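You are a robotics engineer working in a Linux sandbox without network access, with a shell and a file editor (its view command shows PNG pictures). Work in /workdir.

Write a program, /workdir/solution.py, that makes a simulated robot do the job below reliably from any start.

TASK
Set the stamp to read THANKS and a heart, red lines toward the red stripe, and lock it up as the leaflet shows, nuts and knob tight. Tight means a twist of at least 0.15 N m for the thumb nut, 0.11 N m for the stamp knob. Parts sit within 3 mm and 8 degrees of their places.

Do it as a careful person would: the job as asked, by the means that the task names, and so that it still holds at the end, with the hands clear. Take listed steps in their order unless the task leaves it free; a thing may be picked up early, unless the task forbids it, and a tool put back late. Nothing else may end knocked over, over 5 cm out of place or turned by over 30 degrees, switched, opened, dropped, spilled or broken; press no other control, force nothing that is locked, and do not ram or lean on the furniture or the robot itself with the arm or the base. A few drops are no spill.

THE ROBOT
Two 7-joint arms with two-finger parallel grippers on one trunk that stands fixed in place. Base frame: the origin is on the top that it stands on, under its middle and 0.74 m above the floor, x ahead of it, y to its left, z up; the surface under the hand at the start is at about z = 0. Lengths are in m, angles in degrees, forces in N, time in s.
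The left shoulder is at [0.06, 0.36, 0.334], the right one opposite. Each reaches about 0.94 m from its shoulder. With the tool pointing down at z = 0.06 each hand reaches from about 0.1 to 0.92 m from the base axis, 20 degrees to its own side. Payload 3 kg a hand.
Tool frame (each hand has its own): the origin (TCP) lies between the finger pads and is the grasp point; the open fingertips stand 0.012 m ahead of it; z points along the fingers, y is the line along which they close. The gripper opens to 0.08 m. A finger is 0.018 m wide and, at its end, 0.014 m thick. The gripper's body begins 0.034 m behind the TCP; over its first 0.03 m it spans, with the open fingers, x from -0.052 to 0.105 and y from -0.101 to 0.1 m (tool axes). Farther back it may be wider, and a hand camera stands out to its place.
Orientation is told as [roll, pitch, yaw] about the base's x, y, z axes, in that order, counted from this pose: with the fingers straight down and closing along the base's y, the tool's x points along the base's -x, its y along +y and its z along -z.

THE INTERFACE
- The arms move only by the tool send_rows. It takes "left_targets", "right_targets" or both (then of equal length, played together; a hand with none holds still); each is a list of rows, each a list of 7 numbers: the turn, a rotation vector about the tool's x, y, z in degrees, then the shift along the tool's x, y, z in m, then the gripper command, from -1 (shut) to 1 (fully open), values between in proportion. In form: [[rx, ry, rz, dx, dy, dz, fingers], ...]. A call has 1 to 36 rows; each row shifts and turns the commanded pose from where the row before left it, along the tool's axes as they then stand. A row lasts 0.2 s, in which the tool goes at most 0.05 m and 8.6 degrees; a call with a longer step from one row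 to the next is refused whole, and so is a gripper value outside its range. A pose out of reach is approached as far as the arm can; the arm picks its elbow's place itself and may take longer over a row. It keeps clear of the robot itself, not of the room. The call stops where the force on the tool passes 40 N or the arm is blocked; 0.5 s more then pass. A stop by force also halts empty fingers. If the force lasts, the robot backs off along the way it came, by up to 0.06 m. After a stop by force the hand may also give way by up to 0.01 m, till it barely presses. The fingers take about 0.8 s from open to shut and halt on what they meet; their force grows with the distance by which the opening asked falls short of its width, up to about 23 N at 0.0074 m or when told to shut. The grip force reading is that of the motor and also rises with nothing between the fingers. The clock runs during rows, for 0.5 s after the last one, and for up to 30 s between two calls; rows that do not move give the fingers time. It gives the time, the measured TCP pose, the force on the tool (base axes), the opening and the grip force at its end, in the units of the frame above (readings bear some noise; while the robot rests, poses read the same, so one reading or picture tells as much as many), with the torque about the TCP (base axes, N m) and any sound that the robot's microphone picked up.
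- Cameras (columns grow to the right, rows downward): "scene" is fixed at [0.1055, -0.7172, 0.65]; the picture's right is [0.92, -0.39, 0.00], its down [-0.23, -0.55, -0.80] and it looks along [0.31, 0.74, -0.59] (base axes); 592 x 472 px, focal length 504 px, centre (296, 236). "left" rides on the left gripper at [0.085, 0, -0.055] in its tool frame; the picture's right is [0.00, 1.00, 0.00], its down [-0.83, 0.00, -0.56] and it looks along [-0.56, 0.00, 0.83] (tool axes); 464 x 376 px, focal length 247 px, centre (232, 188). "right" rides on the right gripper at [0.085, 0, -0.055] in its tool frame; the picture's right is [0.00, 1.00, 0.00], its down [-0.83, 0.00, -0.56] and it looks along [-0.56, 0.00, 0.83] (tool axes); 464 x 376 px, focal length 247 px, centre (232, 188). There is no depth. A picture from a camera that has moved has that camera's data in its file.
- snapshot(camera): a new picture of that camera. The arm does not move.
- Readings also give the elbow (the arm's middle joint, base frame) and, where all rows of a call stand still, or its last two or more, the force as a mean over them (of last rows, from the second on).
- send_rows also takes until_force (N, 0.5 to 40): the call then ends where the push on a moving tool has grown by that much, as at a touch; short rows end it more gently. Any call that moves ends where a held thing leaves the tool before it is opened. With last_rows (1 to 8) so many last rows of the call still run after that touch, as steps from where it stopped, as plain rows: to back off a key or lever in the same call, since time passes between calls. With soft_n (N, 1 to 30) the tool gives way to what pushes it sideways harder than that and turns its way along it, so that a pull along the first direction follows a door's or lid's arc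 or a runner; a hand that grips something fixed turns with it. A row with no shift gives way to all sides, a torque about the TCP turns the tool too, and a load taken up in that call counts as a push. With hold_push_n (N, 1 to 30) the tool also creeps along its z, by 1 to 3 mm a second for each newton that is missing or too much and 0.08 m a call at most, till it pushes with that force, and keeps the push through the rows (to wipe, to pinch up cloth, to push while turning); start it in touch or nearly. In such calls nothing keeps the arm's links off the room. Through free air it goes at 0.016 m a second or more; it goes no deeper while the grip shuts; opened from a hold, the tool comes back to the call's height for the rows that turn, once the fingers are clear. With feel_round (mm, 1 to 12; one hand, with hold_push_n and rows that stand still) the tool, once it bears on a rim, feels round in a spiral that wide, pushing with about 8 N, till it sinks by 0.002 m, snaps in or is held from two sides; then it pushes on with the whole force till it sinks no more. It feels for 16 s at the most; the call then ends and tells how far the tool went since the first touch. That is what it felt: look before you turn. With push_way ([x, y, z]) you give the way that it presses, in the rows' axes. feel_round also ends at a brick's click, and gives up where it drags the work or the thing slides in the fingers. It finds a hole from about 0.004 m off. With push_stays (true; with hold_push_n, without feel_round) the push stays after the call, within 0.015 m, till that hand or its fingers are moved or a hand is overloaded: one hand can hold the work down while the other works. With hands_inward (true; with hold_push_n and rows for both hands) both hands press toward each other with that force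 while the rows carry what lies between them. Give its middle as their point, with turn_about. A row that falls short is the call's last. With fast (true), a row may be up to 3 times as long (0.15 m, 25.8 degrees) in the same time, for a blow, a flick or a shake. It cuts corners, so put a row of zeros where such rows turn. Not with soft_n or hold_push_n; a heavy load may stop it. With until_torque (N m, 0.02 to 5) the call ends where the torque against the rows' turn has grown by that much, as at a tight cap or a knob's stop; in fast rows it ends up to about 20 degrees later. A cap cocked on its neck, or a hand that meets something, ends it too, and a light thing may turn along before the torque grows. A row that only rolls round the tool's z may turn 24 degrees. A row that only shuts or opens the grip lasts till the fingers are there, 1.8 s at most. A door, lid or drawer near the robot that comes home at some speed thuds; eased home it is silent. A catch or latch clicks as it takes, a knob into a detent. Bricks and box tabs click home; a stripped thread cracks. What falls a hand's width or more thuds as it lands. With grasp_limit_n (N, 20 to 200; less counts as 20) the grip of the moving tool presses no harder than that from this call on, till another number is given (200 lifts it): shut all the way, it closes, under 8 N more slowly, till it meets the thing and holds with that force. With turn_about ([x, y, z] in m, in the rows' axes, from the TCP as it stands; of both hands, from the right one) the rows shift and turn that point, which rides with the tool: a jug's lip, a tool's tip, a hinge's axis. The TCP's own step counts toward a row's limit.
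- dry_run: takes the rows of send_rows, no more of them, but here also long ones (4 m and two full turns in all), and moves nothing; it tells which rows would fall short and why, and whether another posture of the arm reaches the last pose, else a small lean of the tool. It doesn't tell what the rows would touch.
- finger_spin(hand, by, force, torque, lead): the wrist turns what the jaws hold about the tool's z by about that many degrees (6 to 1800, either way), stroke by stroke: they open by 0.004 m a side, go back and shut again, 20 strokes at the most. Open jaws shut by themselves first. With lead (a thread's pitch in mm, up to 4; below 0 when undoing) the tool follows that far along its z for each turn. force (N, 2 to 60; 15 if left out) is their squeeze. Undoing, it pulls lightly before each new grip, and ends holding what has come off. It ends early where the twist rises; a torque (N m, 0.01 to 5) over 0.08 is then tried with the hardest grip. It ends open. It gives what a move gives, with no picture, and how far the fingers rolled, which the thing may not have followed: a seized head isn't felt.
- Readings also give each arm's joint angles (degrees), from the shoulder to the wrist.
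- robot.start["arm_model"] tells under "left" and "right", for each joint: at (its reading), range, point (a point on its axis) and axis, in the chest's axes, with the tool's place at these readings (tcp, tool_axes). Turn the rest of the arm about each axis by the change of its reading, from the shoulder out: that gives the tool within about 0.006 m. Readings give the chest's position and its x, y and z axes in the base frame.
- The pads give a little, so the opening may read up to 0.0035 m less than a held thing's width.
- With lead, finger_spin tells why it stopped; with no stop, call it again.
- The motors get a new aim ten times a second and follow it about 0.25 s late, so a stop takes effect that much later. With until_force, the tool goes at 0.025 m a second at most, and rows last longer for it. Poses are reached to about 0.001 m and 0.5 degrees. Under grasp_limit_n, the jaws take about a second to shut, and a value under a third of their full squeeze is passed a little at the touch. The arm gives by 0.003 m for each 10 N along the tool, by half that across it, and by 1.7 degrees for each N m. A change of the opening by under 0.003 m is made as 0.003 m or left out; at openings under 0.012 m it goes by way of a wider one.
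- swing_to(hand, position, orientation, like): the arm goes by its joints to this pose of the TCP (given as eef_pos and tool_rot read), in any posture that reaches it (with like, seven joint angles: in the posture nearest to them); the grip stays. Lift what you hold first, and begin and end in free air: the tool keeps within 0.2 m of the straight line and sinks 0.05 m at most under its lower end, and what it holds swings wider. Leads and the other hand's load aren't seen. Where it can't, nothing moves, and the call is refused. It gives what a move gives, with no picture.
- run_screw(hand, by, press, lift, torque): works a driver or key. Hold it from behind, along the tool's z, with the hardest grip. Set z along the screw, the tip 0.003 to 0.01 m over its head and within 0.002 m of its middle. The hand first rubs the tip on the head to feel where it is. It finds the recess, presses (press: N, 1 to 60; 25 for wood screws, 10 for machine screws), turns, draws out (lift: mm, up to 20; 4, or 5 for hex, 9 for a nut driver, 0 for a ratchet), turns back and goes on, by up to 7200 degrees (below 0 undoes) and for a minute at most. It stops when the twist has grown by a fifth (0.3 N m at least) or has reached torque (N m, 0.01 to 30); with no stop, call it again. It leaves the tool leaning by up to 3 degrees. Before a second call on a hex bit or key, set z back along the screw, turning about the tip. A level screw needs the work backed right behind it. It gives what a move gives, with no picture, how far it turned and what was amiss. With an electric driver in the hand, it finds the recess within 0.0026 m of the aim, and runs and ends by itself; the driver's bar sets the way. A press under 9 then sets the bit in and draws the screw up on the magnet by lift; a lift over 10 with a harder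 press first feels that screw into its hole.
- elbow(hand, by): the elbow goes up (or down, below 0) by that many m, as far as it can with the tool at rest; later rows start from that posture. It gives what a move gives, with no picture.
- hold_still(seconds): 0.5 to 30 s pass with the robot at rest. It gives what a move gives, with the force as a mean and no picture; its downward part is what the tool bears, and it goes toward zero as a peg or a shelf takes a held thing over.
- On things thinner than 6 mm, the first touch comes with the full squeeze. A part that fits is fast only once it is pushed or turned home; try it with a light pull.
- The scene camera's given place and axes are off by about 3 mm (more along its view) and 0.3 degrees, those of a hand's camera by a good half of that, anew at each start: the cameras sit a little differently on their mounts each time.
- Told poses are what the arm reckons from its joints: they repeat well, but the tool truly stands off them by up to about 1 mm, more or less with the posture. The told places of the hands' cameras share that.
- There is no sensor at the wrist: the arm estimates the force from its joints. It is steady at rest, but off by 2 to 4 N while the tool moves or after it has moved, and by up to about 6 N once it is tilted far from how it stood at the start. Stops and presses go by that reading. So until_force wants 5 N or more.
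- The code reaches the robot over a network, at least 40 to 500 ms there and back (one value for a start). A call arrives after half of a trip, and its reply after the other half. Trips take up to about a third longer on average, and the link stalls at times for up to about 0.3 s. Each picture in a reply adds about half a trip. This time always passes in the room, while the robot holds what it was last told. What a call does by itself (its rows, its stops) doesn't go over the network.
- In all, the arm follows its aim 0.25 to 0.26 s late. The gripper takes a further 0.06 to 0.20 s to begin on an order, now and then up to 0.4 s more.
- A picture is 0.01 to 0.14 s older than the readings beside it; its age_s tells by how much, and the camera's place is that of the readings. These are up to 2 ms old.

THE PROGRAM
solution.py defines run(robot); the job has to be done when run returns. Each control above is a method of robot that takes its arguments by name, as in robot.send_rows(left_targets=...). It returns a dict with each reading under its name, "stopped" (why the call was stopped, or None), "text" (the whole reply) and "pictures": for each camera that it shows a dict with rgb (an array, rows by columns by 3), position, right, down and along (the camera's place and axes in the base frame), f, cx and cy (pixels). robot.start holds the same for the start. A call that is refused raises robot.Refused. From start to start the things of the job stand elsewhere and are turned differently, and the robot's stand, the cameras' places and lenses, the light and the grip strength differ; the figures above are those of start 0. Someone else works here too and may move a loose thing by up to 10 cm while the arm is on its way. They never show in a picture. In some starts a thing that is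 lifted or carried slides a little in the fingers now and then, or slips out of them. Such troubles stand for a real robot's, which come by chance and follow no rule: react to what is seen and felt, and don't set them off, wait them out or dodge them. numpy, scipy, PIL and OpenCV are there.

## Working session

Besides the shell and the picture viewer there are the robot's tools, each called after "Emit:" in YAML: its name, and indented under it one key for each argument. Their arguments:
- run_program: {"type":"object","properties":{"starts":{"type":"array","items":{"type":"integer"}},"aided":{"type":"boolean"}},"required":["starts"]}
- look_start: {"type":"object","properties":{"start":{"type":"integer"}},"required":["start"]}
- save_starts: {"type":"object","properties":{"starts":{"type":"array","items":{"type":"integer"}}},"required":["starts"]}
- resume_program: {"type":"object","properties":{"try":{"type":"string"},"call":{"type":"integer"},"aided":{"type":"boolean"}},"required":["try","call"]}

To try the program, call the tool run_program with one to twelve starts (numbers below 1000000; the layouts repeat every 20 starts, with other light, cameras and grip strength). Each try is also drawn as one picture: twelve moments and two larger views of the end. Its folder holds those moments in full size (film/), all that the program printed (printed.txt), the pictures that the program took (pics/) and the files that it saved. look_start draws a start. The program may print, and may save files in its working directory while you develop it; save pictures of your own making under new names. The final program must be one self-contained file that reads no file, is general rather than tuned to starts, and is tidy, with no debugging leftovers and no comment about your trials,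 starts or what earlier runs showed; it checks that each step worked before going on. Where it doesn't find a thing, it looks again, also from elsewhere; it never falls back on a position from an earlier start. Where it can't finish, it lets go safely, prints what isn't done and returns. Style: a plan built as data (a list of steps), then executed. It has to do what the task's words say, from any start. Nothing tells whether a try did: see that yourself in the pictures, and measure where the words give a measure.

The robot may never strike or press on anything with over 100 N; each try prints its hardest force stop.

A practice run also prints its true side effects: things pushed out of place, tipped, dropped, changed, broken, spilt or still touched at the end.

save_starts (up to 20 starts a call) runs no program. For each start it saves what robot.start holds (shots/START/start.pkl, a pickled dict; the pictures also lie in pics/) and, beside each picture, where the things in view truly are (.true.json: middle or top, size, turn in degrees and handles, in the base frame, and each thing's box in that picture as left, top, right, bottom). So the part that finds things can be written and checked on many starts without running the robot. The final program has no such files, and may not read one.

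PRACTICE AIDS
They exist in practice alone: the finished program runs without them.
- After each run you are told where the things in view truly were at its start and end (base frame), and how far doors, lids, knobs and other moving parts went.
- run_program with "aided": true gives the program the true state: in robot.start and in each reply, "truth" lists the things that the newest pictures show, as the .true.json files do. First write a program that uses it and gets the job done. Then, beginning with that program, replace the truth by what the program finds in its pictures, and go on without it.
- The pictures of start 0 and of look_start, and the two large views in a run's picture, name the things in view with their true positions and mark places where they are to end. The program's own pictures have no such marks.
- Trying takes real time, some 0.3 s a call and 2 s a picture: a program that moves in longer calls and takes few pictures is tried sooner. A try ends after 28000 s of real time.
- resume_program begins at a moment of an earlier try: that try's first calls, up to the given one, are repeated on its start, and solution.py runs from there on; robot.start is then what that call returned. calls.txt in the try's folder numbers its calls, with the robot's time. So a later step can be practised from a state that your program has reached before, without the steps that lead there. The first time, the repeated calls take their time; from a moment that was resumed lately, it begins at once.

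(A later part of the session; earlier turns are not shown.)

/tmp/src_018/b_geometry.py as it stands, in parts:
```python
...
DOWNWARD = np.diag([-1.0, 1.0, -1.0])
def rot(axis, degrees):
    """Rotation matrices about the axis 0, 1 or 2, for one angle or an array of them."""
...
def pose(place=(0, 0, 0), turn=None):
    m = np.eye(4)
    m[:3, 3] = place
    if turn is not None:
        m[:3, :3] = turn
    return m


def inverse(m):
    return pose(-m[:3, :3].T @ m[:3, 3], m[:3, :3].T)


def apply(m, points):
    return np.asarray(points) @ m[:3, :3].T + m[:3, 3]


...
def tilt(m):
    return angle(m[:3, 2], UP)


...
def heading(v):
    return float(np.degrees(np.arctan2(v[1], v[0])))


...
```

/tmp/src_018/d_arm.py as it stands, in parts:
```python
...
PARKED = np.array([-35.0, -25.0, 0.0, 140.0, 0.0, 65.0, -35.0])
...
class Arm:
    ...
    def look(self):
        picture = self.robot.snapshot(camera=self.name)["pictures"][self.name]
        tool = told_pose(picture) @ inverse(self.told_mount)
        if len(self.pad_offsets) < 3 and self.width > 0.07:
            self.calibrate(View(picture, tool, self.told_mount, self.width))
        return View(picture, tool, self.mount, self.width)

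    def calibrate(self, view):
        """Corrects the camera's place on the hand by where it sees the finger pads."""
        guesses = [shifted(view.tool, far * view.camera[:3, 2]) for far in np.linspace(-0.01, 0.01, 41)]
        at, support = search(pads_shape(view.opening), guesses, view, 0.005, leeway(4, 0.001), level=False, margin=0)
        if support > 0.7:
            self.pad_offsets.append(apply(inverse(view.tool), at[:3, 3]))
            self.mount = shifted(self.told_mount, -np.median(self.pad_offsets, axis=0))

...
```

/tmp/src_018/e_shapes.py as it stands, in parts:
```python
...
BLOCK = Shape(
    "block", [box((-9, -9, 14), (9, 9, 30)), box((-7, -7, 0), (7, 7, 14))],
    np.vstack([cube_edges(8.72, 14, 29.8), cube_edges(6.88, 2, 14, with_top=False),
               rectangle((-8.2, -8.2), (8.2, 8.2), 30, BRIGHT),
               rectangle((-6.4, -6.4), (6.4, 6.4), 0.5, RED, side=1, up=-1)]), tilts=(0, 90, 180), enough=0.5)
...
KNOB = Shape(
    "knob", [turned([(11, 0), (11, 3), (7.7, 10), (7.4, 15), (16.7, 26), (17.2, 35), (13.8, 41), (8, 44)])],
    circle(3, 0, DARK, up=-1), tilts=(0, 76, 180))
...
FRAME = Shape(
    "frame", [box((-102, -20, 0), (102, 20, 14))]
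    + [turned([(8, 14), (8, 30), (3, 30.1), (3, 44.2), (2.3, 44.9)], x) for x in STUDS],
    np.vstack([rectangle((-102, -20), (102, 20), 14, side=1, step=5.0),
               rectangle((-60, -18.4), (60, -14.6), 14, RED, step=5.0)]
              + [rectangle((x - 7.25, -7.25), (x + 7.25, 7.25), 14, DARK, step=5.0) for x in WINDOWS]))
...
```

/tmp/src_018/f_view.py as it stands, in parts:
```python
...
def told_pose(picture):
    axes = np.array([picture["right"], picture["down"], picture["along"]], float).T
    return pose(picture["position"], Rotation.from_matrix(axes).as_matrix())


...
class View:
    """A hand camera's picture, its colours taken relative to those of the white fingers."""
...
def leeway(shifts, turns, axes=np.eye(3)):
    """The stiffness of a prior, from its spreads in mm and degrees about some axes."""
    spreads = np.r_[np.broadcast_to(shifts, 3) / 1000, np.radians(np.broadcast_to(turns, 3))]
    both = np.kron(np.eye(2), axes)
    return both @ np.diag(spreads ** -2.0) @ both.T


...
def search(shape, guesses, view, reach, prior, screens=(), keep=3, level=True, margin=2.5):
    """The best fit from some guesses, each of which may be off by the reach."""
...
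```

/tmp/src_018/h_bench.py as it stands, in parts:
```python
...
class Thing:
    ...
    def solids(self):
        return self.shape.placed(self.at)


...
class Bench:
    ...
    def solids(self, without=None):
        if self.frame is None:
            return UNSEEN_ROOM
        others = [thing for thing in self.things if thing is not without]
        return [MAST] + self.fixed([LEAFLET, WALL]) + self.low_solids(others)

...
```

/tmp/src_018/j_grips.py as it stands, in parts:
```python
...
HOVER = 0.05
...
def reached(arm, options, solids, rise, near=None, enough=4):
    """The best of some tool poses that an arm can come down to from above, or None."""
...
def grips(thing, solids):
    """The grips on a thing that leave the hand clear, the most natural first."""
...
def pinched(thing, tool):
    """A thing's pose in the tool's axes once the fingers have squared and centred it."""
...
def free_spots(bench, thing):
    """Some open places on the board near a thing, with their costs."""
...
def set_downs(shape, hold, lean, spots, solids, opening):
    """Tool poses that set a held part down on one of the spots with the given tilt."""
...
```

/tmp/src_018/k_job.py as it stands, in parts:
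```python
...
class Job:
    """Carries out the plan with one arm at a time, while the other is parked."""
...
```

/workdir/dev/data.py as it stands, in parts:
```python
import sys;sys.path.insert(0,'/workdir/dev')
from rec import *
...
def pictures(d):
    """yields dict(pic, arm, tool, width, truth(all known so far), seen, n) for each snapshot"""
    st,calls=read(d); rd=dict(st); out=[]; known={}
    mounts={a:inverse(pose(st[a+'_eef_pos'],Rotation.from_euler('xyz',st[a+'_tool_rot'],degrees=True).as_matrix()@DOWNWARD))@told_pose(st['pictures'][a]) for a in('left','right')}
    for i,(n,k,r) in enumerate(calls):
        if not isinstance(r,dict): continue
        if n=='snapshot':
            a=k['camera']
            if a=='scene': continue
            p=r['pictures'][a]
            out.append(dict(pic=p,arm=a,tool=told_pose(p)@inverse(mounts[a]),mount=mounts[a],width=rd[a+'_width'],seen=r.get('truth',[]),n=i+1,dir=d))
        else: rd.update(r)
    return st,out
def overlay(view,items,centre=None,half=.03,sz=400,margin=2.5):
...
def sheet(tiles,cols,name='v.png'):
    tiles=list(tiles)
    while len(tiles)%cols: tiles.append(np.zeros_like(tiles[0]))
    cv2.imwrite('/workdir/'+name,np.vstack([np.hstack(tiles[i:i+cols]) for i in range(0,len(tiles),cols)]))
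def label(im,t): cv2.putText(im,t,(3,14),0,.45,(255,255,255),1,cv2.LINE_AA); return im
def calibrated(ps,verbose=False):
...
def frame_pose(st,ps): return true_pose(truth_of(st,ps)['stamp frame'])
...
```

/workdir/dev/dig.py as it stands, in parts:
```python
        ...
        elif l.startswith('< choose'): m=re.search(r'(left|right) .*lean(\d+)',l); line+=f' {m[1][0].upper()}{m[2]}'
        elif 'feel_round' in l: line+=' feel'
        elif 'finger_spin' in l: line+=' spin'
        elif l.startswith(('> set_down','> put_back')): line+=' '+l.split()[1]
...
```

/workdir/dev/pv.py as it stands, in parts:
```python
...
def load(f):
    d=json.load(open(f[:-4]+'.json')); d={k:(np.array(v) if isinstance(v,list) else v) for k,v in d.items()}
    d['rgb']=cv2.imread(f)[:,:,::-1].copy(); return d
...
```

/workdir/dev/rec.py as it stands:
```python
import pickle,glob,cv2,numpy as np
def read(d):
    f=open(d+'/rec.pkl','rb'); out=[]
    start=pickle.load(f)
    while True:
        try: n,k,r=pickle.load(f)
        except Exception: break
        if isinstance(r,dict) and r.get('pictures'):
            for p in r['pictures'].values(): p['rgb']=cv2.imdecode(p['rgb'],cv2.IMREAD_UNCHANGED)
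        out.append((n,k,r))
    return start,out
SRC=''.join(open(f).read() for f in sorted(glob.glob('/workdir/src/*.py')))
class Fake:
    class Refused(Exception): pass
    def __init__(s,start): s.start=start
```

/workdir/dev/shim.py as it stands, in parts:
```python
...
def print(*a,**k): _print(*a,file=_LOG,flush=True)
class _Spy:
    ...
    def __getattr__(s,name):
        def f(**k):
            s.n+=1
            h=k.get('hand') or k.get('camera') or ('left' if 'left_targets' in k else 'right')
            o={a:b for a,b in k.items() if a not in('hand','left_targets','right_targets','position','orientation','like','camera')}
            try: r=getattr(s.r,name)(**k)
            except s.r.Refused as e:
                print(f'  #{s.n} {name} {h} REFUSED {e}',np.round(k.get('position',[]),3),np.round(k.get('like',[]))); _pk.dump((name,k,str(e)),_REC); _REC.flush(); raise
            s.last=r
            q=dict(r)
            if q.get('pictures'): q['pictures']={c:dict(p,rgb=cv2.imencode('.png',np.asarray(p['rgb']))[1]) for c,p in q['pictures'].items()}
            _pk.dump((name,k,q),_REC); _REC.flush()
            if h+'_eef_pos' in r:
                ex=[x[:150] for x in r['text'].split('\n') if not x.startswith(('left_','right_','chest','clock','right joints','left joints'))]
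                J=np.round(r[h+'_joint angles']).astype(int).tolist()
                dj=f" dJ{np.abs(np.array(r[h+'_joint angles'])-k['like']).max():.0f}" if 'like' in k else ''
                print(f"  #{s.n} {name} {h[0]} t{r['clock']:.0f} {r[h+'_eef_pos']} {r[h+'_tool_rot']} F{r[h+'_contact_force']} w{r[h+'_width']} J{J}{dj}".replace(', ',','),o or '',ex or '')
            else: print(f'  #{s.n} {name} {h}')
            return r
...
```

```bash
cd /workdir && awk '/> do set the T block/{f=1} f' runs/018_start7/log.txt | sed 's/ F\[[^]]*\]//; s/ J\[[^]]*\]//' | cut -c1-190 | head -64 | grep -v '^< look cpu' | grep -v send_rows
```

```text
> do set the T block
  #31 swing_to r t63 [0.4783,0.1538,0.1009] [0.0,13.9,0.0] w0.08 dJ1  
  #32 snapshot right
< find cpu2.3 T@[0.446,0.151,0.021]t0| letter t block err(tool) [ 0.2 -0.5  0. ] tilt 0.0/0 yaw 156.8/157.0
> take block set the T block
< choose_grip cpu0.2 right cost1.1 open0.032 z0.0400 lean0
  #33 swing_to r t67 [0.446,0.152,0.0905] [0.2,0.1,-23.1] w0.08 dJ1  
  #34 snapshot right
set the T block: the block is no longer where it was
> recover
  #37 swing_to r t72 [0.4228,-0.2211,0.2258] [-0.9,1.9,-4.6] w0.08 dJ0  
  #38 swing_to r t74 [0.3975,-0.5967,0.3611] [0.2,0.1,-0.1] w0.08 dJ2  
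  #39 swing_to l t76 [0.4532,0.2268,0.1026] [0.1,-16.1,-60.0] w0.08 dJ2  
  #40 snapshot left
  #41 swing_to l t82 [0.4602,0.2608,0.0852] [0.0,23.9,90.0] w0.08 dJ3  
  #42 snapshot left
< find cpu2.2 T@[0.459,0.217,0.015]t90| letter t block err(tool) [0.2 0.4 0.1] tilt 90.0/90 yaw 171.0/170.0
> take block set the T block
< choose_grip cpu0.4 left cost0.8 open0.044 z0.0200 lean0
  #43 swing_to l t84 [0.4595,0.261,0.1457] [-4.8,24.2,81.4] w0.08 dJ1  
  #44 swing_to l t86 [0.4581,0.217,0.1295] [-0.3,-0.6,-8.9] w0.08 dJ18  
  #45 swing_to l t88 [0.4583,0.2164,0.0702] [-0.3,0.0,-9.0] w0.08 dJ1  
  #46 snapshot left
  #51 snapshot left
  hold support 0.78 moved [-0.1  0.  -0. ] 0.5deg
< look_at_hold cpu0.2 [  0.1 -15.    4.9] ax[-0.3 89.5] | letter t block err(tool) [-0.4 -0.5 -0.1] tilt 89.6/89 yaw 170.3/170.0
  #53 snapshot left
  hold support 0.82 moved [0.  0.  0.1] 0.5deg
< look_at_hold cpu0.2 [  0.1 -14.9   5. ] ax[-0.6 89. ] | letter t block err(tool) [ 0.3 -0.3  0.5] tilt 89.2/89 yaw 169.9/170.0
> set_down 
  #54 swing_to l t102 [0.4228,0.2795,0.0706] [0.1,0.2,0.1] w0.0293 dJ1  
  #55 snapshot left
  hold support 0.84 moved [0. 0. 0.] 0.2deg
< look_at_hold cpu0.2 [  0.1 -14.9   5. ] ax[-0.7 88.8] | letter t block err(tool) [ 0.1 -0.4  0.1] tilt 89.0/89 yaw 179.4/180.0
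  #62 swing_to l t115 [0.4564,0.2771,0.094] [-0.1,13.9,-0.1] w0.08 dJ0  
  #63 snapshot left
< find cpu2.2 T@[0.423,0.279,0.015]t90| letter t block err(tool) [ 0.6 -0.7  0.1] tilt 90.0/90 yaw 179.8/-180.0
> take block set the T block
< choose_grip cpu0.8 left cost1.4 open0.044 z0.0200 lean0
  #64 swing_to l t119 [0.4232,0.2797,0.07] [-0.1,0.0,0.0] w0.08 dJ1  
  #65 snapshot left
```

```bash
cd /workdir && cat > dev/t_feel.py <<'E'
import sys,re;sys.path.insert(0,'/workdir/dev')
from data import *
for d in sys.argv[1:]:
    st,calls=read(d); prev={}
    for i,(n,k,r) in enumerate(calls):
        if not isinstance(r,dict) or n=='snapshot': continue
        a='left' if 'left_targets' in k else 'right' if 'right_targets' in k else k.get('hand')
        if not a: continue
        T=pose(r[a+'_eef_pos'],Rotation.from_euler('xyz',r[a+'_tool_rot'],degrees=True).as_matrix()@DOWNWARD)
        if 'feel_round' in k:
            txt=[x for x in r['text'].split('\n') if not x.startswith(('left_','right_','chest','clock','right joints','left joints'))]
            print(d[-2:],i+1,a[0],f"w{r[a+'_width']} z{prev[a][0][2,3]:.4f} d",((inverse(prev[a][0])@T)[:3,3]*1000).round(1),f"{r['clock']-prev[a][1]:.0f}s",re.sub(r'the \w+ tool went since the first touch','',' '.join(txt))[:150] if '-v' in sys.argv[0:1] or i%4==0 else '')
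        if n=='finger_spin': print('   spin',r[a+'_eef_pos'],r['stopped'],re.findall(r'rolled[^\n]{0,60}',r['text']))
        prev[a]=T,r['clock']
E
python3 dev/t_feel.py runs/018_start16 runs/018_start4 runs/018_start0
```

```text
16 53 r w0.0173 z0.0487 d [-0.8  3.2 13.7] 5s : [-0.0034, 0.0006, -0.0136] stopped in row 3 (right hand): it sank and bears again, or is held from two sides; the commanded pose is now the measured
16 78 r w0.0173 z0.0485 d [-1.2  2.4 13.7] 5s 
16 103 r w0.0173 z0.0502 d [-2.2  0.3 13.5] 4s 
16 131 r w0.0173 z0.0492 d [-0.5  2.5 13.8] 5s 
16 174 r w0.0173 z0.0484 d [-0.3  2.3 13.7] 5s 
16 218 r w0.0175 z0.0487 d [-0.5  2.4 13.7] 5s 
16 268 l w0.035 z0.0649 d [ 1.9 -1.9 14.3] 9s 
16 330 r w0.022 z0.0648 d [0.4 0.5 2.4] 9s 
   spin [0.4038, 0.0973, 0.0588] None ['rolled: 1090.0']
   spin [0.4041, 0.0972, 0.0554] None ['rolled: 1080.0']
   spin [0.404, 0.0972, 0.0557] the twist at the wrist rose to the torque asked for ['rolled: 2.0']
16 361 r w0.0217 z0.0625 d [-0.4  0.2  0. ] 5s : [-0.0001, 0.0004, 0.0] stopped in row 3 (right hand): it sank and bears again, or is held from two sides; the commanded pose is now the measured one
   spin [0.4043, -0.079, 0.0585] None ['rolled: 1050.0']
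   spin [0.4048, -0.0789, 0.057] None ['rolled: 900.0']
   spin [0.4041, -0.0787, 0.0562] the twist at the wrist rose to the torque asked for ['rolled: 230.0']
16 391 l w0.0323 z0.0845 d [ 0.2  1.9 -0.1] 5s 
   spin [0.4026, 0.0105, 0.0813] None ['rolled: 1180.0']
   spin [0.4034, 0.0116, 0.0793] None ['rolled: 900.0']
   spin [0.4025, 0.0105, 0.0788] the twist at the wrist rose to the torque asked for ['rolled: 87.0']
t4 141 r w0.0172 z0.0484 d [-0.4 -3.9 13.4] 8s : [0.0027, 0.0005, 0.0001] stopped in row 3 (right hand): it sank and bears again, or is held from two sides; the commanded pose is now the measured o
t4 165 r w0.0172 z0.0489 d [-0.2 -1.3 13.5] 4s : [0.0015, 0.0001, -0.0135] stopped in row 3 (right hand): it sank and bears again, or is held from two sides; the commanded pose is now the measured 
t4 189 r w0.0172 z0.0489 d [-0.1 -1.3 13.9] 4s : [0.0016, 0.0002, -0.0136] stopped in row 3 (right hand): it sank and bears again, or is held from two sides; the commanded pose is now the measured 
t4 213 r w0.0172 z0.0486 d [-1.1 -1.1 14. ] 4s : [0.0011, 0.0011, -0.0134] stopped in row 3 (right hand): it sank and bears again, or is held from two sides; the commanded pose is now the measured 
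t4 237 r w0.0172 z0.0482 d [-0.9 -2.3 13.3] 5s : [0.002, 0.0008, -0.0136] stopped in row 3 (right hand): it sank and bears again, or is held from two sides; the commanded pose is now the measured o
t4 266 r w0.0353 z0.0587 d [-2.   0.6 15. ] 4s 
t4 292 l w0.0231 z0.0629 d [-4.3  1.5 -0.9] 5s 
   spin [0.3523, 0.0484, 0.0591] None ['rolled: 1180.0']
   spin [0.3523, 0.0487, 0.0569] None ['rolled: 900.0']
   spin [0.3515, 0.0483, 0.0562] the twist at the wrist rose to the torque asked for ['rolled: 125.0']
t4 320 l w0.0214 z0.0626 d [ 0.4 -1.1  0.9] 17s 
   spin [0.3526, -0.1269, 0.057] None ['rolled: 1190.0']
   spin [0.3521, -0.128, 0.0555] None ['rolled: 900.0']
   spin [0.352, -0.128, 0.0557] the twist at the wrist rose to the torque asked for ['rolled: 64.0']
t4 349 l w0.0321 z0.0835 d [-2.4 -1.4  2.7] 6s : [0.001, -0.0018, -0.0027] stopped in row 3 (left hand): it sank and bears again, or is held from two sides; the commanded pose is now the measured o
   spin [0.3517, -0.0394, 0.0819] None ['rolled: 1160.0']
   spin [0.3514, -0.0397, 0.0793] None ['rolled: 900.0']
   spin [0.3517, -0.0396, 0.0791] the twist at the wrist rose to the torque asked for ['rolled: 87.0']
t0 79 r w0.0171 z0.0508 d [ 2.3 -0.8 13.9] 5s 
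```

```bash
cd /workdir && awk '/> seat set the H/{f=1} f' runs/018_start16/log.txt | sed 's/ J\[[^]]*\]//' | cut -c1-150 | head -22 | grep -v '^< look cpu\|snapshot'; grep -c feel_round runs/017_start16/log.txt; grep refit runs/018_start4/log.txt | awk 'NR%2==0' | head -8; cat > dev/t_frame.py <<'E'
import sys;sys.path.insert(0,'/workdir/dev')
from data import *
tiles=[]
for a in sys.argv[1:]:
    d,n=a.split(':'); st,ps=pictures(d); calibrated(ps); P=[P for P in ps if P['n']==int(n)][0]; v=P['view']
    F=frame_pose(st,ps); at,s=search(FRAME,[F],v,.003,leeway((3,3,.7),(.3,.3,.7)))
    print(F[:3,3],at[:3,3],s,tilt(at),heading(at[:3,0]))
    tiles.append(overlay(v,[(FRAME,at)],apply(v.tool,(.02,0,.03)),.075,750))
sheet(tiles,2)
E
OMP_NUM_THREADS=1 python3 dev/t_frame.py runs/018_start16:75 runs/018_start4:162
```

```text
> seat set the H block 
  #69 swing_to r t135 [0.3279,0.1351,0.0853] [0.0,0.0,113.6] F[1.6,1.0,-0.4] w0.0173 dJ0  
  #70 swing_to r t137 [0.4049,0.0498,0.085] [-0.1,-0.7,90.1] F[1.9,1.4,-0.5] w0.0173 dJ1  
  #71 send_rows r t139 [0.4048,0.0486,0.085] [-0.1,-0.7,90.1] F[1.3,1.6,-0.6] w0.0173  
  hold support 0.61 moved [0. 0. 0.] 0.1deg
< look_at_hold cpu0.2 [-2.7  0.  29.2] ax[-0.6  0. ] | letter h block err(tool) [-0.6  0.2  0.2] tilt 0.2/1 yaw -89.9/-90.0
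< refit_frame cpu0.0 [0.4044 0.0091 0.006 ] -89.85
  #73 send_rows r t140 [0.4038,0.0477,0.085] [-0.1,-0.7,90.1] F[2.0,2.4,-0.8] w0.0173  
  #74 send_rows r t141 [0.4041,0.0483,0.0612] [-0.1,-0.7,90.1] F[1.6,0.7,2.3] w0.0173  
  hold support 0.66 moved [ 0. -0. -0.] 0.1deg
< look_at_hold cpu0.2 [-2.7 -0.  29.2] ax[-0.6  0.1] | letter h block err(tool) [-0.3 -0.1  1. ] tilt 0.2/1 yaw -89.9/-90.0
< refit_frame cpu0.0 [0.4047 0.009  0.006 ] -89.89
  #76 send_rows r t143 [0.4047,0.0479,0.0528] [-0.1,-0.7,90.1] F[0.3,1.8,2.2] w0.0173  
  #77 send_rows r t146 [0.4045,0.0479,0.0485] [-0.1,-0.7,90.1] F[-0.3,1.6,0.9] w0.0173 {'until_force': 6} ["stopped in row 10 (right hand): the force 
  #78 send_rows r t151 [0.4021,0.0493,0.0348] [0.4,-0.1,90.1] F[1.4,2.7,0.4] w0.0173 {'hold_push_n': 6, 'feel_round': 4, 'push_way': [0.01221700083524
  #79 send_rows r t152 [0.4021,0.0491,0.0348] [0.4,-0.1,90.1] F[1.1,2.5,-0.1] w0.0253  
  #80 send_rows r t154 [0.4013,0.0487,0.0821] [0.4,-0.1,90.1] F[2.4,2.1,0.0] w0.0253  
  #81 send_rows r t155 [0.4016,0.0488,0.0824] [0.4,-0.1,90.1] F[2.1,1.8,0.1] w0.0798  
4
< refit_frame cpu0.0 [ 0.3515 -0.0401  0.006 ] -89.93
< refit_frame cpu0.0 [ 0.3509 -0.0403  0.006 ] -89.74
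< refit_frame cpu0.0 [ 0.3506 -0.0402  0.006 ] -90.04
< refit_frame cpu0.0 [ 0.3522 -0.0406  0.006 ] -90.01
< refit_frame cpu0.0 [ 0.3516 -0.041   0.006 ] -89.97
< refit_frame cpu0.0 [ 0.3517 -0.0409  0.006 ] -90.01
< refit_frame cpu0.0 [ 0.3515 -0.041   0.006 ] -90.01
< refit_frame cpu0.0 [ 0.3515 -0.041   0.006 ] -90.00
[0.403 0.01  0.006] [0.4047 0.009  0.0059] 0.7141077800970265 0.033416732726290026 -89.88688061543856
[ 0.353 -0.04   0.006] [ 0.3522 -0.0406  0.0059] 0.7377120885431262 0.12477626158705618 -90.01022697823528
```

View /workdir/v.png

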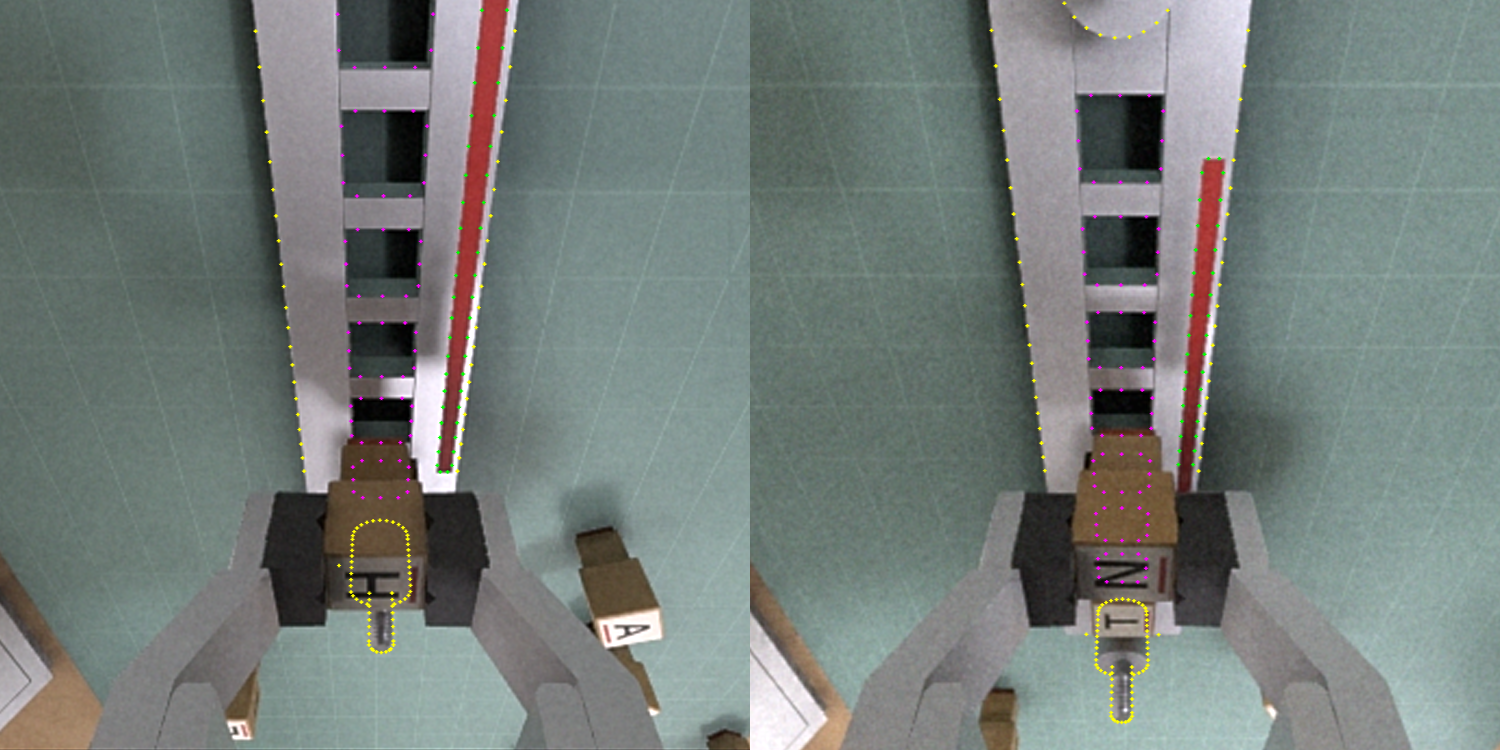

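```bash
cd /workdir && cat > dev/t_told.py <<'E'
import sys;sys.path.insert(0,'/workdir/dev')
from data import *
for d in sys.argv[1:]:
    st,calls=read(d); rd=dict(st); out={'left':[],'right':[]}
    tool=lambda a:pose(rd[a+'_eef_pos'],Rotation.from_euler('xyz',rd[a+'_tool_rot'],degrees=True).as_matrix()@DOWNWARD)
    for a in out: m=inverse(tool(a))@told_pose(st['pictures'][a]); print(d[-2:],a,'start mount',(m[:3,3]*1000).round(1),Rotation.from_matrix(m[:3,:3]).as_rotvec(degrees=True).round(2))
    for i,(n,k,r) in enumerate(calls):
        if not isinstance(r,dict): continue
        if n=='snapshot':
            a=k['camera']; m=inverse(tool(a))@told_pose(r['pictures'][a]); out[a].append(np.r_[i+1,m[:3,3]*1000,Rotation.from_matrix(m[:3,:3]).as_rotvec(degrees=True),rd[a+'_tool_rot'][2]])
        else: rd.update(r)
    for a in out:
        o=np.array(out[a]); print(a,len(o),'median',np.median(o,0)[1:7].round(2),'sd',o.std(0)[1:7].round(2))
    print(np.array(out['right'])[:14].round(1))
E
python3 dev/t_told.py runs/018_start16;python3 dev/t_told.py runs/018_start4 | head -4; cat start0/pics/000_right.json
```

```text
16 left start mount [ 84.4  -0.7 -54.9] [-26.78 -26.79  87.14]
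16 right start mount [ 83.8   0.7 -54.4] [-26.79 -26.77  87.18]
left 31 median [ 84.42  -0.73 -54.76 -26.76 -26.8   87.13] sd [0.4  0.86 0.18 0.05 0.05 0.04]
right 80 median [ 84.41  -0.63 -54.36 -26.82 -26.79  87.13] sd [0.83 1.01 0.33 0.05 0.05 0.03]
[[  10.    83.8    0.3  -55.2  -26.9  -26.7   87.2   -0.1]
 [  12.    83.8    0.6  -54.9  -26.8  -26.8   87.1   -0.2]
 [  14.    83.6    0.8  -55.7  -26.9  -26.7   87.1    0.1]
 [  16.    84.1    1.5  -54.9  -26.7  -26.9   87.2  -29.9]
 [  18.    85.7    0.9  -53.8  -26.7  -26.8   87.1 -120.3]
 [  20.    83.9    0.5  -54.8  -26.8  -26.8   87.1    0.2]
 [  22.    83.6    0.5  -54.8  -26.8  -26.7   87.1    0.2]
 [  24.    83.8    0.8  -55.   -26.8  -26.8   87.1    0.2]
 [  26.    83.7    0.9  -54.7  -26.8  -26.8   87.1   -0.2]
 [  28.    83.7    1.   -54.9  -26.8  -26.7   87.1   -0.2]
 [  30.    83.6    0.8  -54.9  -26.7  -26.8   87.1    0. ]
 [  32.    84.6    1.2  -54.7  -26.8  -26.8   87.1  -30. ]
 [  34.    86.2   -0.7  -54.4  -26.8  -26.9   87.1  171.2]
 [  39.    86.2   -0.8  -54.2  -26.8  -26.9   87.1  171.1]]
t4 left start mount [ 86.    0.6 -54.9] [-26.84 -26.82  87.16]
t4 right start mount [ 85.7  -1.  -54.4] [-26.84 -26.76  87.06]
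left 41 median [ 85.61   0.41 -54.81 -26.81 -26.78  87.09] sd [0.58 0.66 0.19 0.06 0.05 0.04]
right 57 median [ 85.82   0.61 -54.38 -26.83 -26.81  87.08] sd [0.65 0.85 0.24 0.05 0.06 0.05]
{"position": [0.4613, -0.0422, 0.4014], "right": [0.001, 1.0, -0.0004], "down": [0.8274, -0.0006, 0.5616], "along": [0.5616, -0.0009, -0.8274], "f": 247.2, "cx": 232.0, "cy": 188.0, "age_s": 0.037}
```

```bash
cd /workdir && cat > dev/t_told.py <<'E'
import sys;sys.path.insert(0,'/workdir/dev')
from data import *
for d in sys.argv[1:]:
    st,calls=read(d); rd=dict(st); out={}
    tool=lambda a:pose(rd[a+'_eef_pos'],Rotation.from_euler('xyz',rd[a+'_tool_rot'],degrees=True).as_matrix()@DOWNWARD)
    off=lambda a,p:(told_pose(p)[:3,3]-apply(tool(a),(.085,0,-.055)))*1000
    for a in('left','right'): print(d[-2:],a,'start',off(a,st['pictures'][a]).round(2))
    for i,(n,k,r) in enumerate(calls):
        if not isinstance(r,dict): continue
        if n=='snapshot':
            a=k['camera']; out.setdefault((a,last),[]).append(off(a,r['pictures'][a]))
        else: rd.update(r); last=n
    for a,o in sorted(out.items()):
        o=np.array(o); print('  ',a,len(o),'median',np.median(o,0).round(2),'sd',o.std(0).round(2),'max',np.abs(o-np.median(o,0)).max(0).round(2))
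E
python3 dev/t_told.py runs/018_start16 runs/018_start4 runs/018_start0
```

```text
16 left start [ 0.6  -0.7  -0.15]
16 right start [ 1.2  0.7 -0.6]
   ('left', 'send_rows') 23 median [ 0.54 -0.86 -0.25] sd [0.15 0.18 0.17] max [0.33 0.36 0.45]
   ('left', 'swing_to') 8 median [ 0.61 -1.01 -0.16] sd [0.16 0.18 0.2 ] max [0.31 0.5  0.47]
   ('right', 'send_rows') 44 median [ 1.28  0.59 -0.7 ] sd [0.14 0.18 0.18] max [0.45 0.36 0.4 ]
   ('right', 'swing_to') 36 median [ 1.21  0.61 -0.71] sd [0.19 0.21 0.24] max [0.44 0.42 0.8 ]
t4 left start [-1.   0.6 -0.1]
t4 right start [-0.7 -1.  -0.6]
   ('left', 'send_rows') 27 median [-0.86  0.51 -0.15] sd [0.17 0.18 0.15] max [0.41 0.43 0.32]
   ('left', 'swing_to') 14 median [-0.73  0.54 -0.1 ] sd [0.25 0.27 0.16] max [0.51 0.74 0.32]
   ('right', 'send_rows') 32 median [-0.72 -0.95 -0.5 ] sd [0.15 0.19 0.15] max [0.33 0.47 0.3 ]
   ('right', 'swing_to') 25 median [-0.7  -1.04 -0.63] sd [0.25 0.28 0.2 ] max [0.72 0.74 0.59]
t0 left start [-0.6   0.75 -0.15]
t0 right start [-1.1 -0.3 -0.4]
   ('left', 'send_rows') 5 median [-0.46  0.66 -0.15] sd [0.14 0.12 0.17] max [0.3  0.2  0.25]
   ('left', 'swing_to') 15 median [-0.42  0.49 -0.12] sd [0.23 0.36 0.48] max [0.45 0.89 1.1 ]
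   ('right', 'send_rows') 32 median [-0.8  -0.44 -0.5 ] sd [0.16 0.17 0.19] max [0.42 0.42 0.35]
   ('right', 'swing_to') 43 median [-0.87 -0.51 -0.55] sd [0.27 0.2  0.26] max [0.97 0.61 0.83]
```

```bash
cd /workdir && cat > dev/t_mount.py <<'E'
import sys,glob;sys.path.insert(0,'/workdir/dev')
from data import *
for d in sorted(glob.glob('runs/016_start*'))[:8]+sorted(glob.glob('runs/018_start*')):
    st,ps=pictures(d); calibrated(ps); o=[]
    for a in('left','right'):
        for P in [P for P in ps if P['arm']==a][:1]:
            m=inverse(P['view'].tool)@P['view'].camera
            o+= [a[0],str((m[:3,3]*1000-(85,0,-55)).round(1)),str(Rotation.from_matrix(m[:3,:3]).as_rotvec(degrees=True).round(2)),f"f{P['pic']['f']}"]
    print(d[-2:],*o)
E
OMP_NUM_THREADS=1 python3 dev/t_mount.py
```

```text
20 l [-0.1 -0.7  0. ] [-26.79 -26.76  87.12] f247.2 r [-0.5 -0.8 -2.8] [-26.81 -26.82  87.09] f247.2
21 l [-1.2 -0.1  2.1] [-26.74 -26.78  87.06] f247.2
22 l [ 0.3  1.9 -0.6] [-26.85 -26.84  87.13] f247.2
24 l [ 3.4  2.2 -0.5] [-26.79 -26.82  87.07] f247.2
25 l [-0.7  0.5  3. ] [-26.83 -26.71  86.99] f247.2 r [ 2.3 -0.6  1.4] [-26.88 -26.75  87.02] f247.2
28 l [-1.  -0.6  3.2] [-26.9  -26.75  87.1 ] f247.2 r [-2.4 -2.4  0.3] [-26.92 -26.69  87.05] f247.2
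29 l [-0.6 -1.2  1.6] [-26.67 -26.74  87.14] f247.2 r [0.5 0.6 1.6] [-26.69 -26.78  87.09] f247.2
31 l [1.  1.2 0.8] [-26.82 -26.97  86.97] f247.2
t0 l [1.5 1.1 0.3] [-26.8  -26.83  87.14] f247.2 r [-1.  -0.2 -1.2] [-26.73 -26.8   87.13] f247.2
16 l [-0.3 -1.   1.1] [-26.78 -26.79  87.14] f247.2 r [ 0.4 -0.3  0. ] [-26.79 -26.77  87.18] f247.2
t4 l [-1.2 -0.4  0.4] [-26.84 -26.82  87.16] f247.2 r [ 1.2 -0.2 -0.6] [-26.84 -26.76  87.06] f247.2
t7 l [ 1.2  2.  -3.9] [-26.77 -26.84  87.09] f247.2 r [ 0.8 -1.6 -2.2] [-26.75 -26.78  87.05] f247.2
```

```bash
cd /workdir && python3 - <<'E'
p='src/d_arm.py'; s=open(p).read()
s=s.replace("""        tool = told_pose(picture) @ inverse(self.told_mount)
        if len(self.pad_offsets) < 3 and self.width > 0.07:
            self.calibrate(View(picture, tool, self.told_mount, self.width))
        return View(picture, tool, self.mount, self.width)
""","""        if len(self.pad_offsets) < 3 and self.width > 0.07:
            self.calibrate(View(picture, self.tool, self.told_mount, self.width))
        return View(picture, self.tool, self.mount, self.width)
""")
open(p,'w').write(s)
p='dev/data.py'; s=open(p).read()
s=s.replace("tool=told_pose(p)@inverse(mounts[a])","tool=pose(rd[a+'_eef_pos'],Rotation.from_euler('xyz',rd[a+'_tool_rot'],degrees=True).as_matrix()@DOWNWARD)")
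open(p,'w').write(s)
E
cat show_truth.py | head -30; cat > dev/plan0.py <<'E'
import sys;sys.path.insert(0,'/workdir/dev')
from data import *
import pickle,time
def fake_job(n):
    st=pickle.load(open(f'/workdir/shots/{n}/start.pkl','rb')); job=Job(Fake(st))
    for a in job.arms:
        a.readings[a.name+'_joint angles']=PARKED.tolist()
    return job,st
def lying(shape,x,y,yaw,lean,level=.006):
    R=rot(2,yaw)@rot(1,lean); z=level-((shape.skin-shape.middle)@R[2]).min()
    return pose((x,y,z),R)@pose(-shape.middle)
E
cat > dev/t_plan1.py <<'E'
import sys;sys.path.insert(0,'/workdir/dev')
from plan0 import *
job,st=fake_job(7); b=job.bench; b.frame=pose((.353,.01,.006),rot(2,-90))
th=Thing(BLOCK,lying(BLOCK,.423,.28,0,90),glyph='T',sharpness=1); b.things=[th]
G=grips(th,b.solids()); sp=free_spots(b,th)
for g in G:
    T=set_downs(BLOCK,pinched(th,g.tool),0,sp,b.solids(th),g.opening)
    p=Rotation.from_matrix(g.tool[:3,:3]@DOWNWARD).as_euler('xyz',degrees=True)
    print(p.round(),g.tool[2,3].round(4),len(T),[reached(a,[g],b.solids(),HOVER) is not None for a in job.arms],[reached(a,T,b.solids(th),HOVER) is not None for a in job.arms])
E
OMP_NUM_THREADS=1 python3 dev/t_plan1.py
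```

```text
import json,glob,pickle
for s in range(20):
    T={}
    for c in ['scene','left','right']:
        for t in json.load(open(f'shots/{s}/pics/000_{c}.true.json'))['things']:
            T[(t['name'],tuple(t['centre']))]=t
    print(s,' | '.join(f"{k[0].replace('letter ','').replace(' block','').replace('stamp ','').replace('locking ','').replace('thumb ','').replace('parts ','')} {t['centre'][0]:.3f},{t['centre'][1]:.3f} {t['yaw']:.0f}"+(f" t{t['tilt']}" if t['tilt'] else '') for k,t in sorted(T.items())))
d=pickle.load(open('shots/0/start.pkl','rb'))
for k,v in d.items():
    if k!='pictures': print(k,v)
[ 0.  0. 90.] 0.02 0 [True, True] [False, False]
[0. 0. 0.] 0.02 0 [True, True] [False, False]
[  0.   0. -90.] 0.022 0 [True, True] [False, False]
[   0.    0. -180.] 0.02 0 [True, True] [False, False]
[ 0. -5.  0.] 0.021 0 [True, True] [False, False]
[0. 5. 0.] 0.021 0 [True, True] [False, False]
[  0. -10.   0.] 0.021 0 [True, True] [False, False]
[ 0. 10.  0.] 0.021 0 [True, True] [False, False]
[   0.   -5. -180.] 0.021 0 [True, True] [False, False]
[   0.    5. -180.] 0.021 0 [True, True] [False, False]
[   0.  -10. -180.] 0.021 0 [True, True] [False, False]
[   0.   10. -180.] 0.021 0 [True, True] [False, False]
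[  0. -15.   0.] 0.022 0 [True, True] [False, False]
[ 0. 15.  0.] 0.022 0 [True, True] [False, False]
[  0. -20.   0.] 0.022 0 [True, True] [False, False]
[ 0. 20.  0.] 0.022 0 [True, True] [False, False]
[   0.  -15. -180.] 0.022 0 [True, True] [False, False]
[   0.   15. -180.] 0.022 0 [True, True] [False, False]
[  0. -25.   0.] 0.022 0 [True, True] [False, False]
[ 0. 25.  0.] 0.022 0 [True, True] [False, False]
[   0.  -20. -180.] 0.022 0 [True, True] [False, False]
[   0.   20. -180.] 0.022 0 [True, True] [False, False]
[   0.  -25. -180.] 0.022 0 [True, True] [False, False]
[   0.   25. -180.] 0.022 0 [True, True] [False, False]
[  0. -30.   0.] 0.023 0 [True, True] [False, False]
[ 0. 30.  0.] 0.023 0 [False, False] [False, False]
[   0.  -30. -180.] 0.023 0 [False, False] [False, False]
[   0.   30. -180.] 0.023 0 [True, True] [False, False]
[   0.  -35. -180.] 0.023 96 [False, False] [True, True]
[   0.   35. -180.] 0.023 0 [True, True] [False, False]
[   0.   40. -180.] 0.023 0 [True, True] [False, False]
[   0.   45. -180.] 0.023 0 [True, True] [False, False]
[   0.   50. -180.] 0.022 0 [False, True] [False, False]
```

```bash
cd /workdir && cat > dev/t_plan2.py <<'E'
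import sys;sys.path.insert(0,'/workdir/dev')
from plan0 import *
job,st=fake_job(7); b=job.bench; fx=float(sys.argv[2]); b.frame=pose((fx,.01,.006),rot(2,-90))
shape,lean={'b':(BLOCK,90),'k':(KNOB,KL:=float(sys.argv[3]) if len(sys.argv)>3 else 76)}[sys.argv[1]]
def can(th):
    sp=free_spots(b,th); out=set()
    for g in grips(th,b.solids()):
        T=set_downs(shape,pinched(th,g.tool),0,sp,b.solids(th),g.opening)
        for a in job.arms if T else []:
            if reached(a,[g],b.solids(),HOVER) and reached(a,T,b.solids(th),HOVER,enough=1): out.add(a.name[0])
    return {0:'.',1:''.join(out),2:'B'}[len(out)]
t=time.time()
for x in(.07,0,-.07,-.14):
    print(f'{x:5}',*[''.join(can(b.things[0]) for yaw in range(0,360,45) if not b.things.clear() and not b.things.append(Thing(shape,lying(shape,fx+x,y,yaw,lean)))) if abs(y)>.15 or abs(x)>.05 else ' '*8 for y in(.32,.2,.1,0,-.2,-.32)])
print(time.time()-t)
E
export OMP_NUM_THREADS=1; (python3 dev/t_plan2.py b .353 > /tmp/a &  python3 dev/t_plan2.py k .353 >/tmp/b; wait); cat /tmp/a /tmp/b; python3 show_truth.py | head -20 | grep -o 'frame [^ ]*\|knob [^|]*' | paste - - 
```

```text
 0.07 llll.B.. ...l.B.. ........ ........ ...B.rr. r..B.rrr
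    0 llll.rBB ..l.B...                   ..B.B.rr rBBl.rrr
-0.07 lll...BB .Bl..B.B ..B.lB.. ...B.B.. .BBB..rB rBB...rr
-0.14 Bl....rB Br....BB B.l...B. B.B...B. BBB....l BBl....r
43.40032196044922
 0.07 lllBBBBB ..lBBB.. ...BBB.. ...BBB.. ...B.BB. r.BB.Brr
    0 BllllBBB BBBlBBBB                   BBBBBrBB BBBBrrrr
-0.07 BBl..BBB BBB.rBBB BBBBBBBB BBBBBBBB BBBBl.BB BBBB..rB
-0.14 Bl....rB BB...rBB BBBB.BBB BBBB.BBB BBBl...B BBl....r
67.22160959243774
frame 0.403,0.010	knob 0.327,-0.352 -38 t76 
knob 0.312,-0.313 132 t76 	frame 0.353,-0.040
knob 0.260,-0.439 -133 t74 	frame 0.353,-0.040
knob 0.281,-0.343 -151 t76 	frame 0.353,-0.040
knob 0.278,-0.355 -90 	frame 0.403,0.010
knob 0.343,-0.078 137 t74 	frame 0.353,-0.040
knob 0.329,-0.370 -118 t76 	frame 0.353,0.010
knob 0.341,-0.237 -87 t76 	frame 0.403,0.110
knob 0.501,-0.180 130 t74 	frame 0.403,0.110
knob 0.507,-0.208 -137 t76 	frame 0.403,0.010
knob 0.358,-0.228 67 t76 	frame 0.353,-0.040
knob 0.274,-0.403 -121 t76 	frame 0.403,-0.090
knob 0.346,-0.448 -147 t76 	frame 0.353,-0.040
knob 0.280,-0.182 178 t76 	frame 0.403,0.060
knob 0.389,-0.295 -68 t76 	knob 0.303,-0.358 59 t76 
frame 0.403,0.010	knob 0.328,-0.305 -90 
frame 0.353,0.010	knob 0.293,-0.204 118 t76 
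frame 0.403,0.010	knob 0.333,-0.358 120 t75 
frame 0.353,0.060	knob 0.288,-0.121 -40 t76 
```

```bash
cd /workdir && grep -n 'snapshot' runs/018_start16/log.txt | awk -F'#' '{print $2}' | awk '$1>282 && $1<392 {printf $1" "}'; echo; OMP_NUM_THREADS=1 python3 - <<'E'
import sys;sys.path.insert(0,'/workdir/dev')
from data import *
tiles=[]
st,ps=pictures('runs/018_start16'); calibrated(ps)
F=frame_pose(st,ps)
for P in ps:
    if P['n'] in(288,289,324,327,355,358,385,388):
        v=P['view']; at,s=search(FRAME,[F],v,.003,leeway((3,3,.7),(.3,.3,.7)))
        print(P['n'],at[:3,3],round(s,2))
        tiles.append(label(overlay(v,[(FRAME,at)],apply(v.tool,(.01,0,.025)),.06,500),str(P['n'])))
sheet(tiles[:6],3)
E
```

```text
283 286 289 291 294 297 299 302 310 314 319 321 324 327 338 343 345 350 352 355 358 369 371 375 380 382 385 388 
289 [0.4022 0.0108 0.006 ] 0.41
324 [0.4025 0.0103 0.0062] 0.59
327 [0.4027 0.0106 0.0059] 0.52
355 [0.404  0.009  0.0061] 0.52
358 [0.4037 0.0091 0.006 ] 0.49
385 [0.4034 0.0097 0.0059] 0.42
388 [0.4035 0.0095 0.0059] 0.37
```

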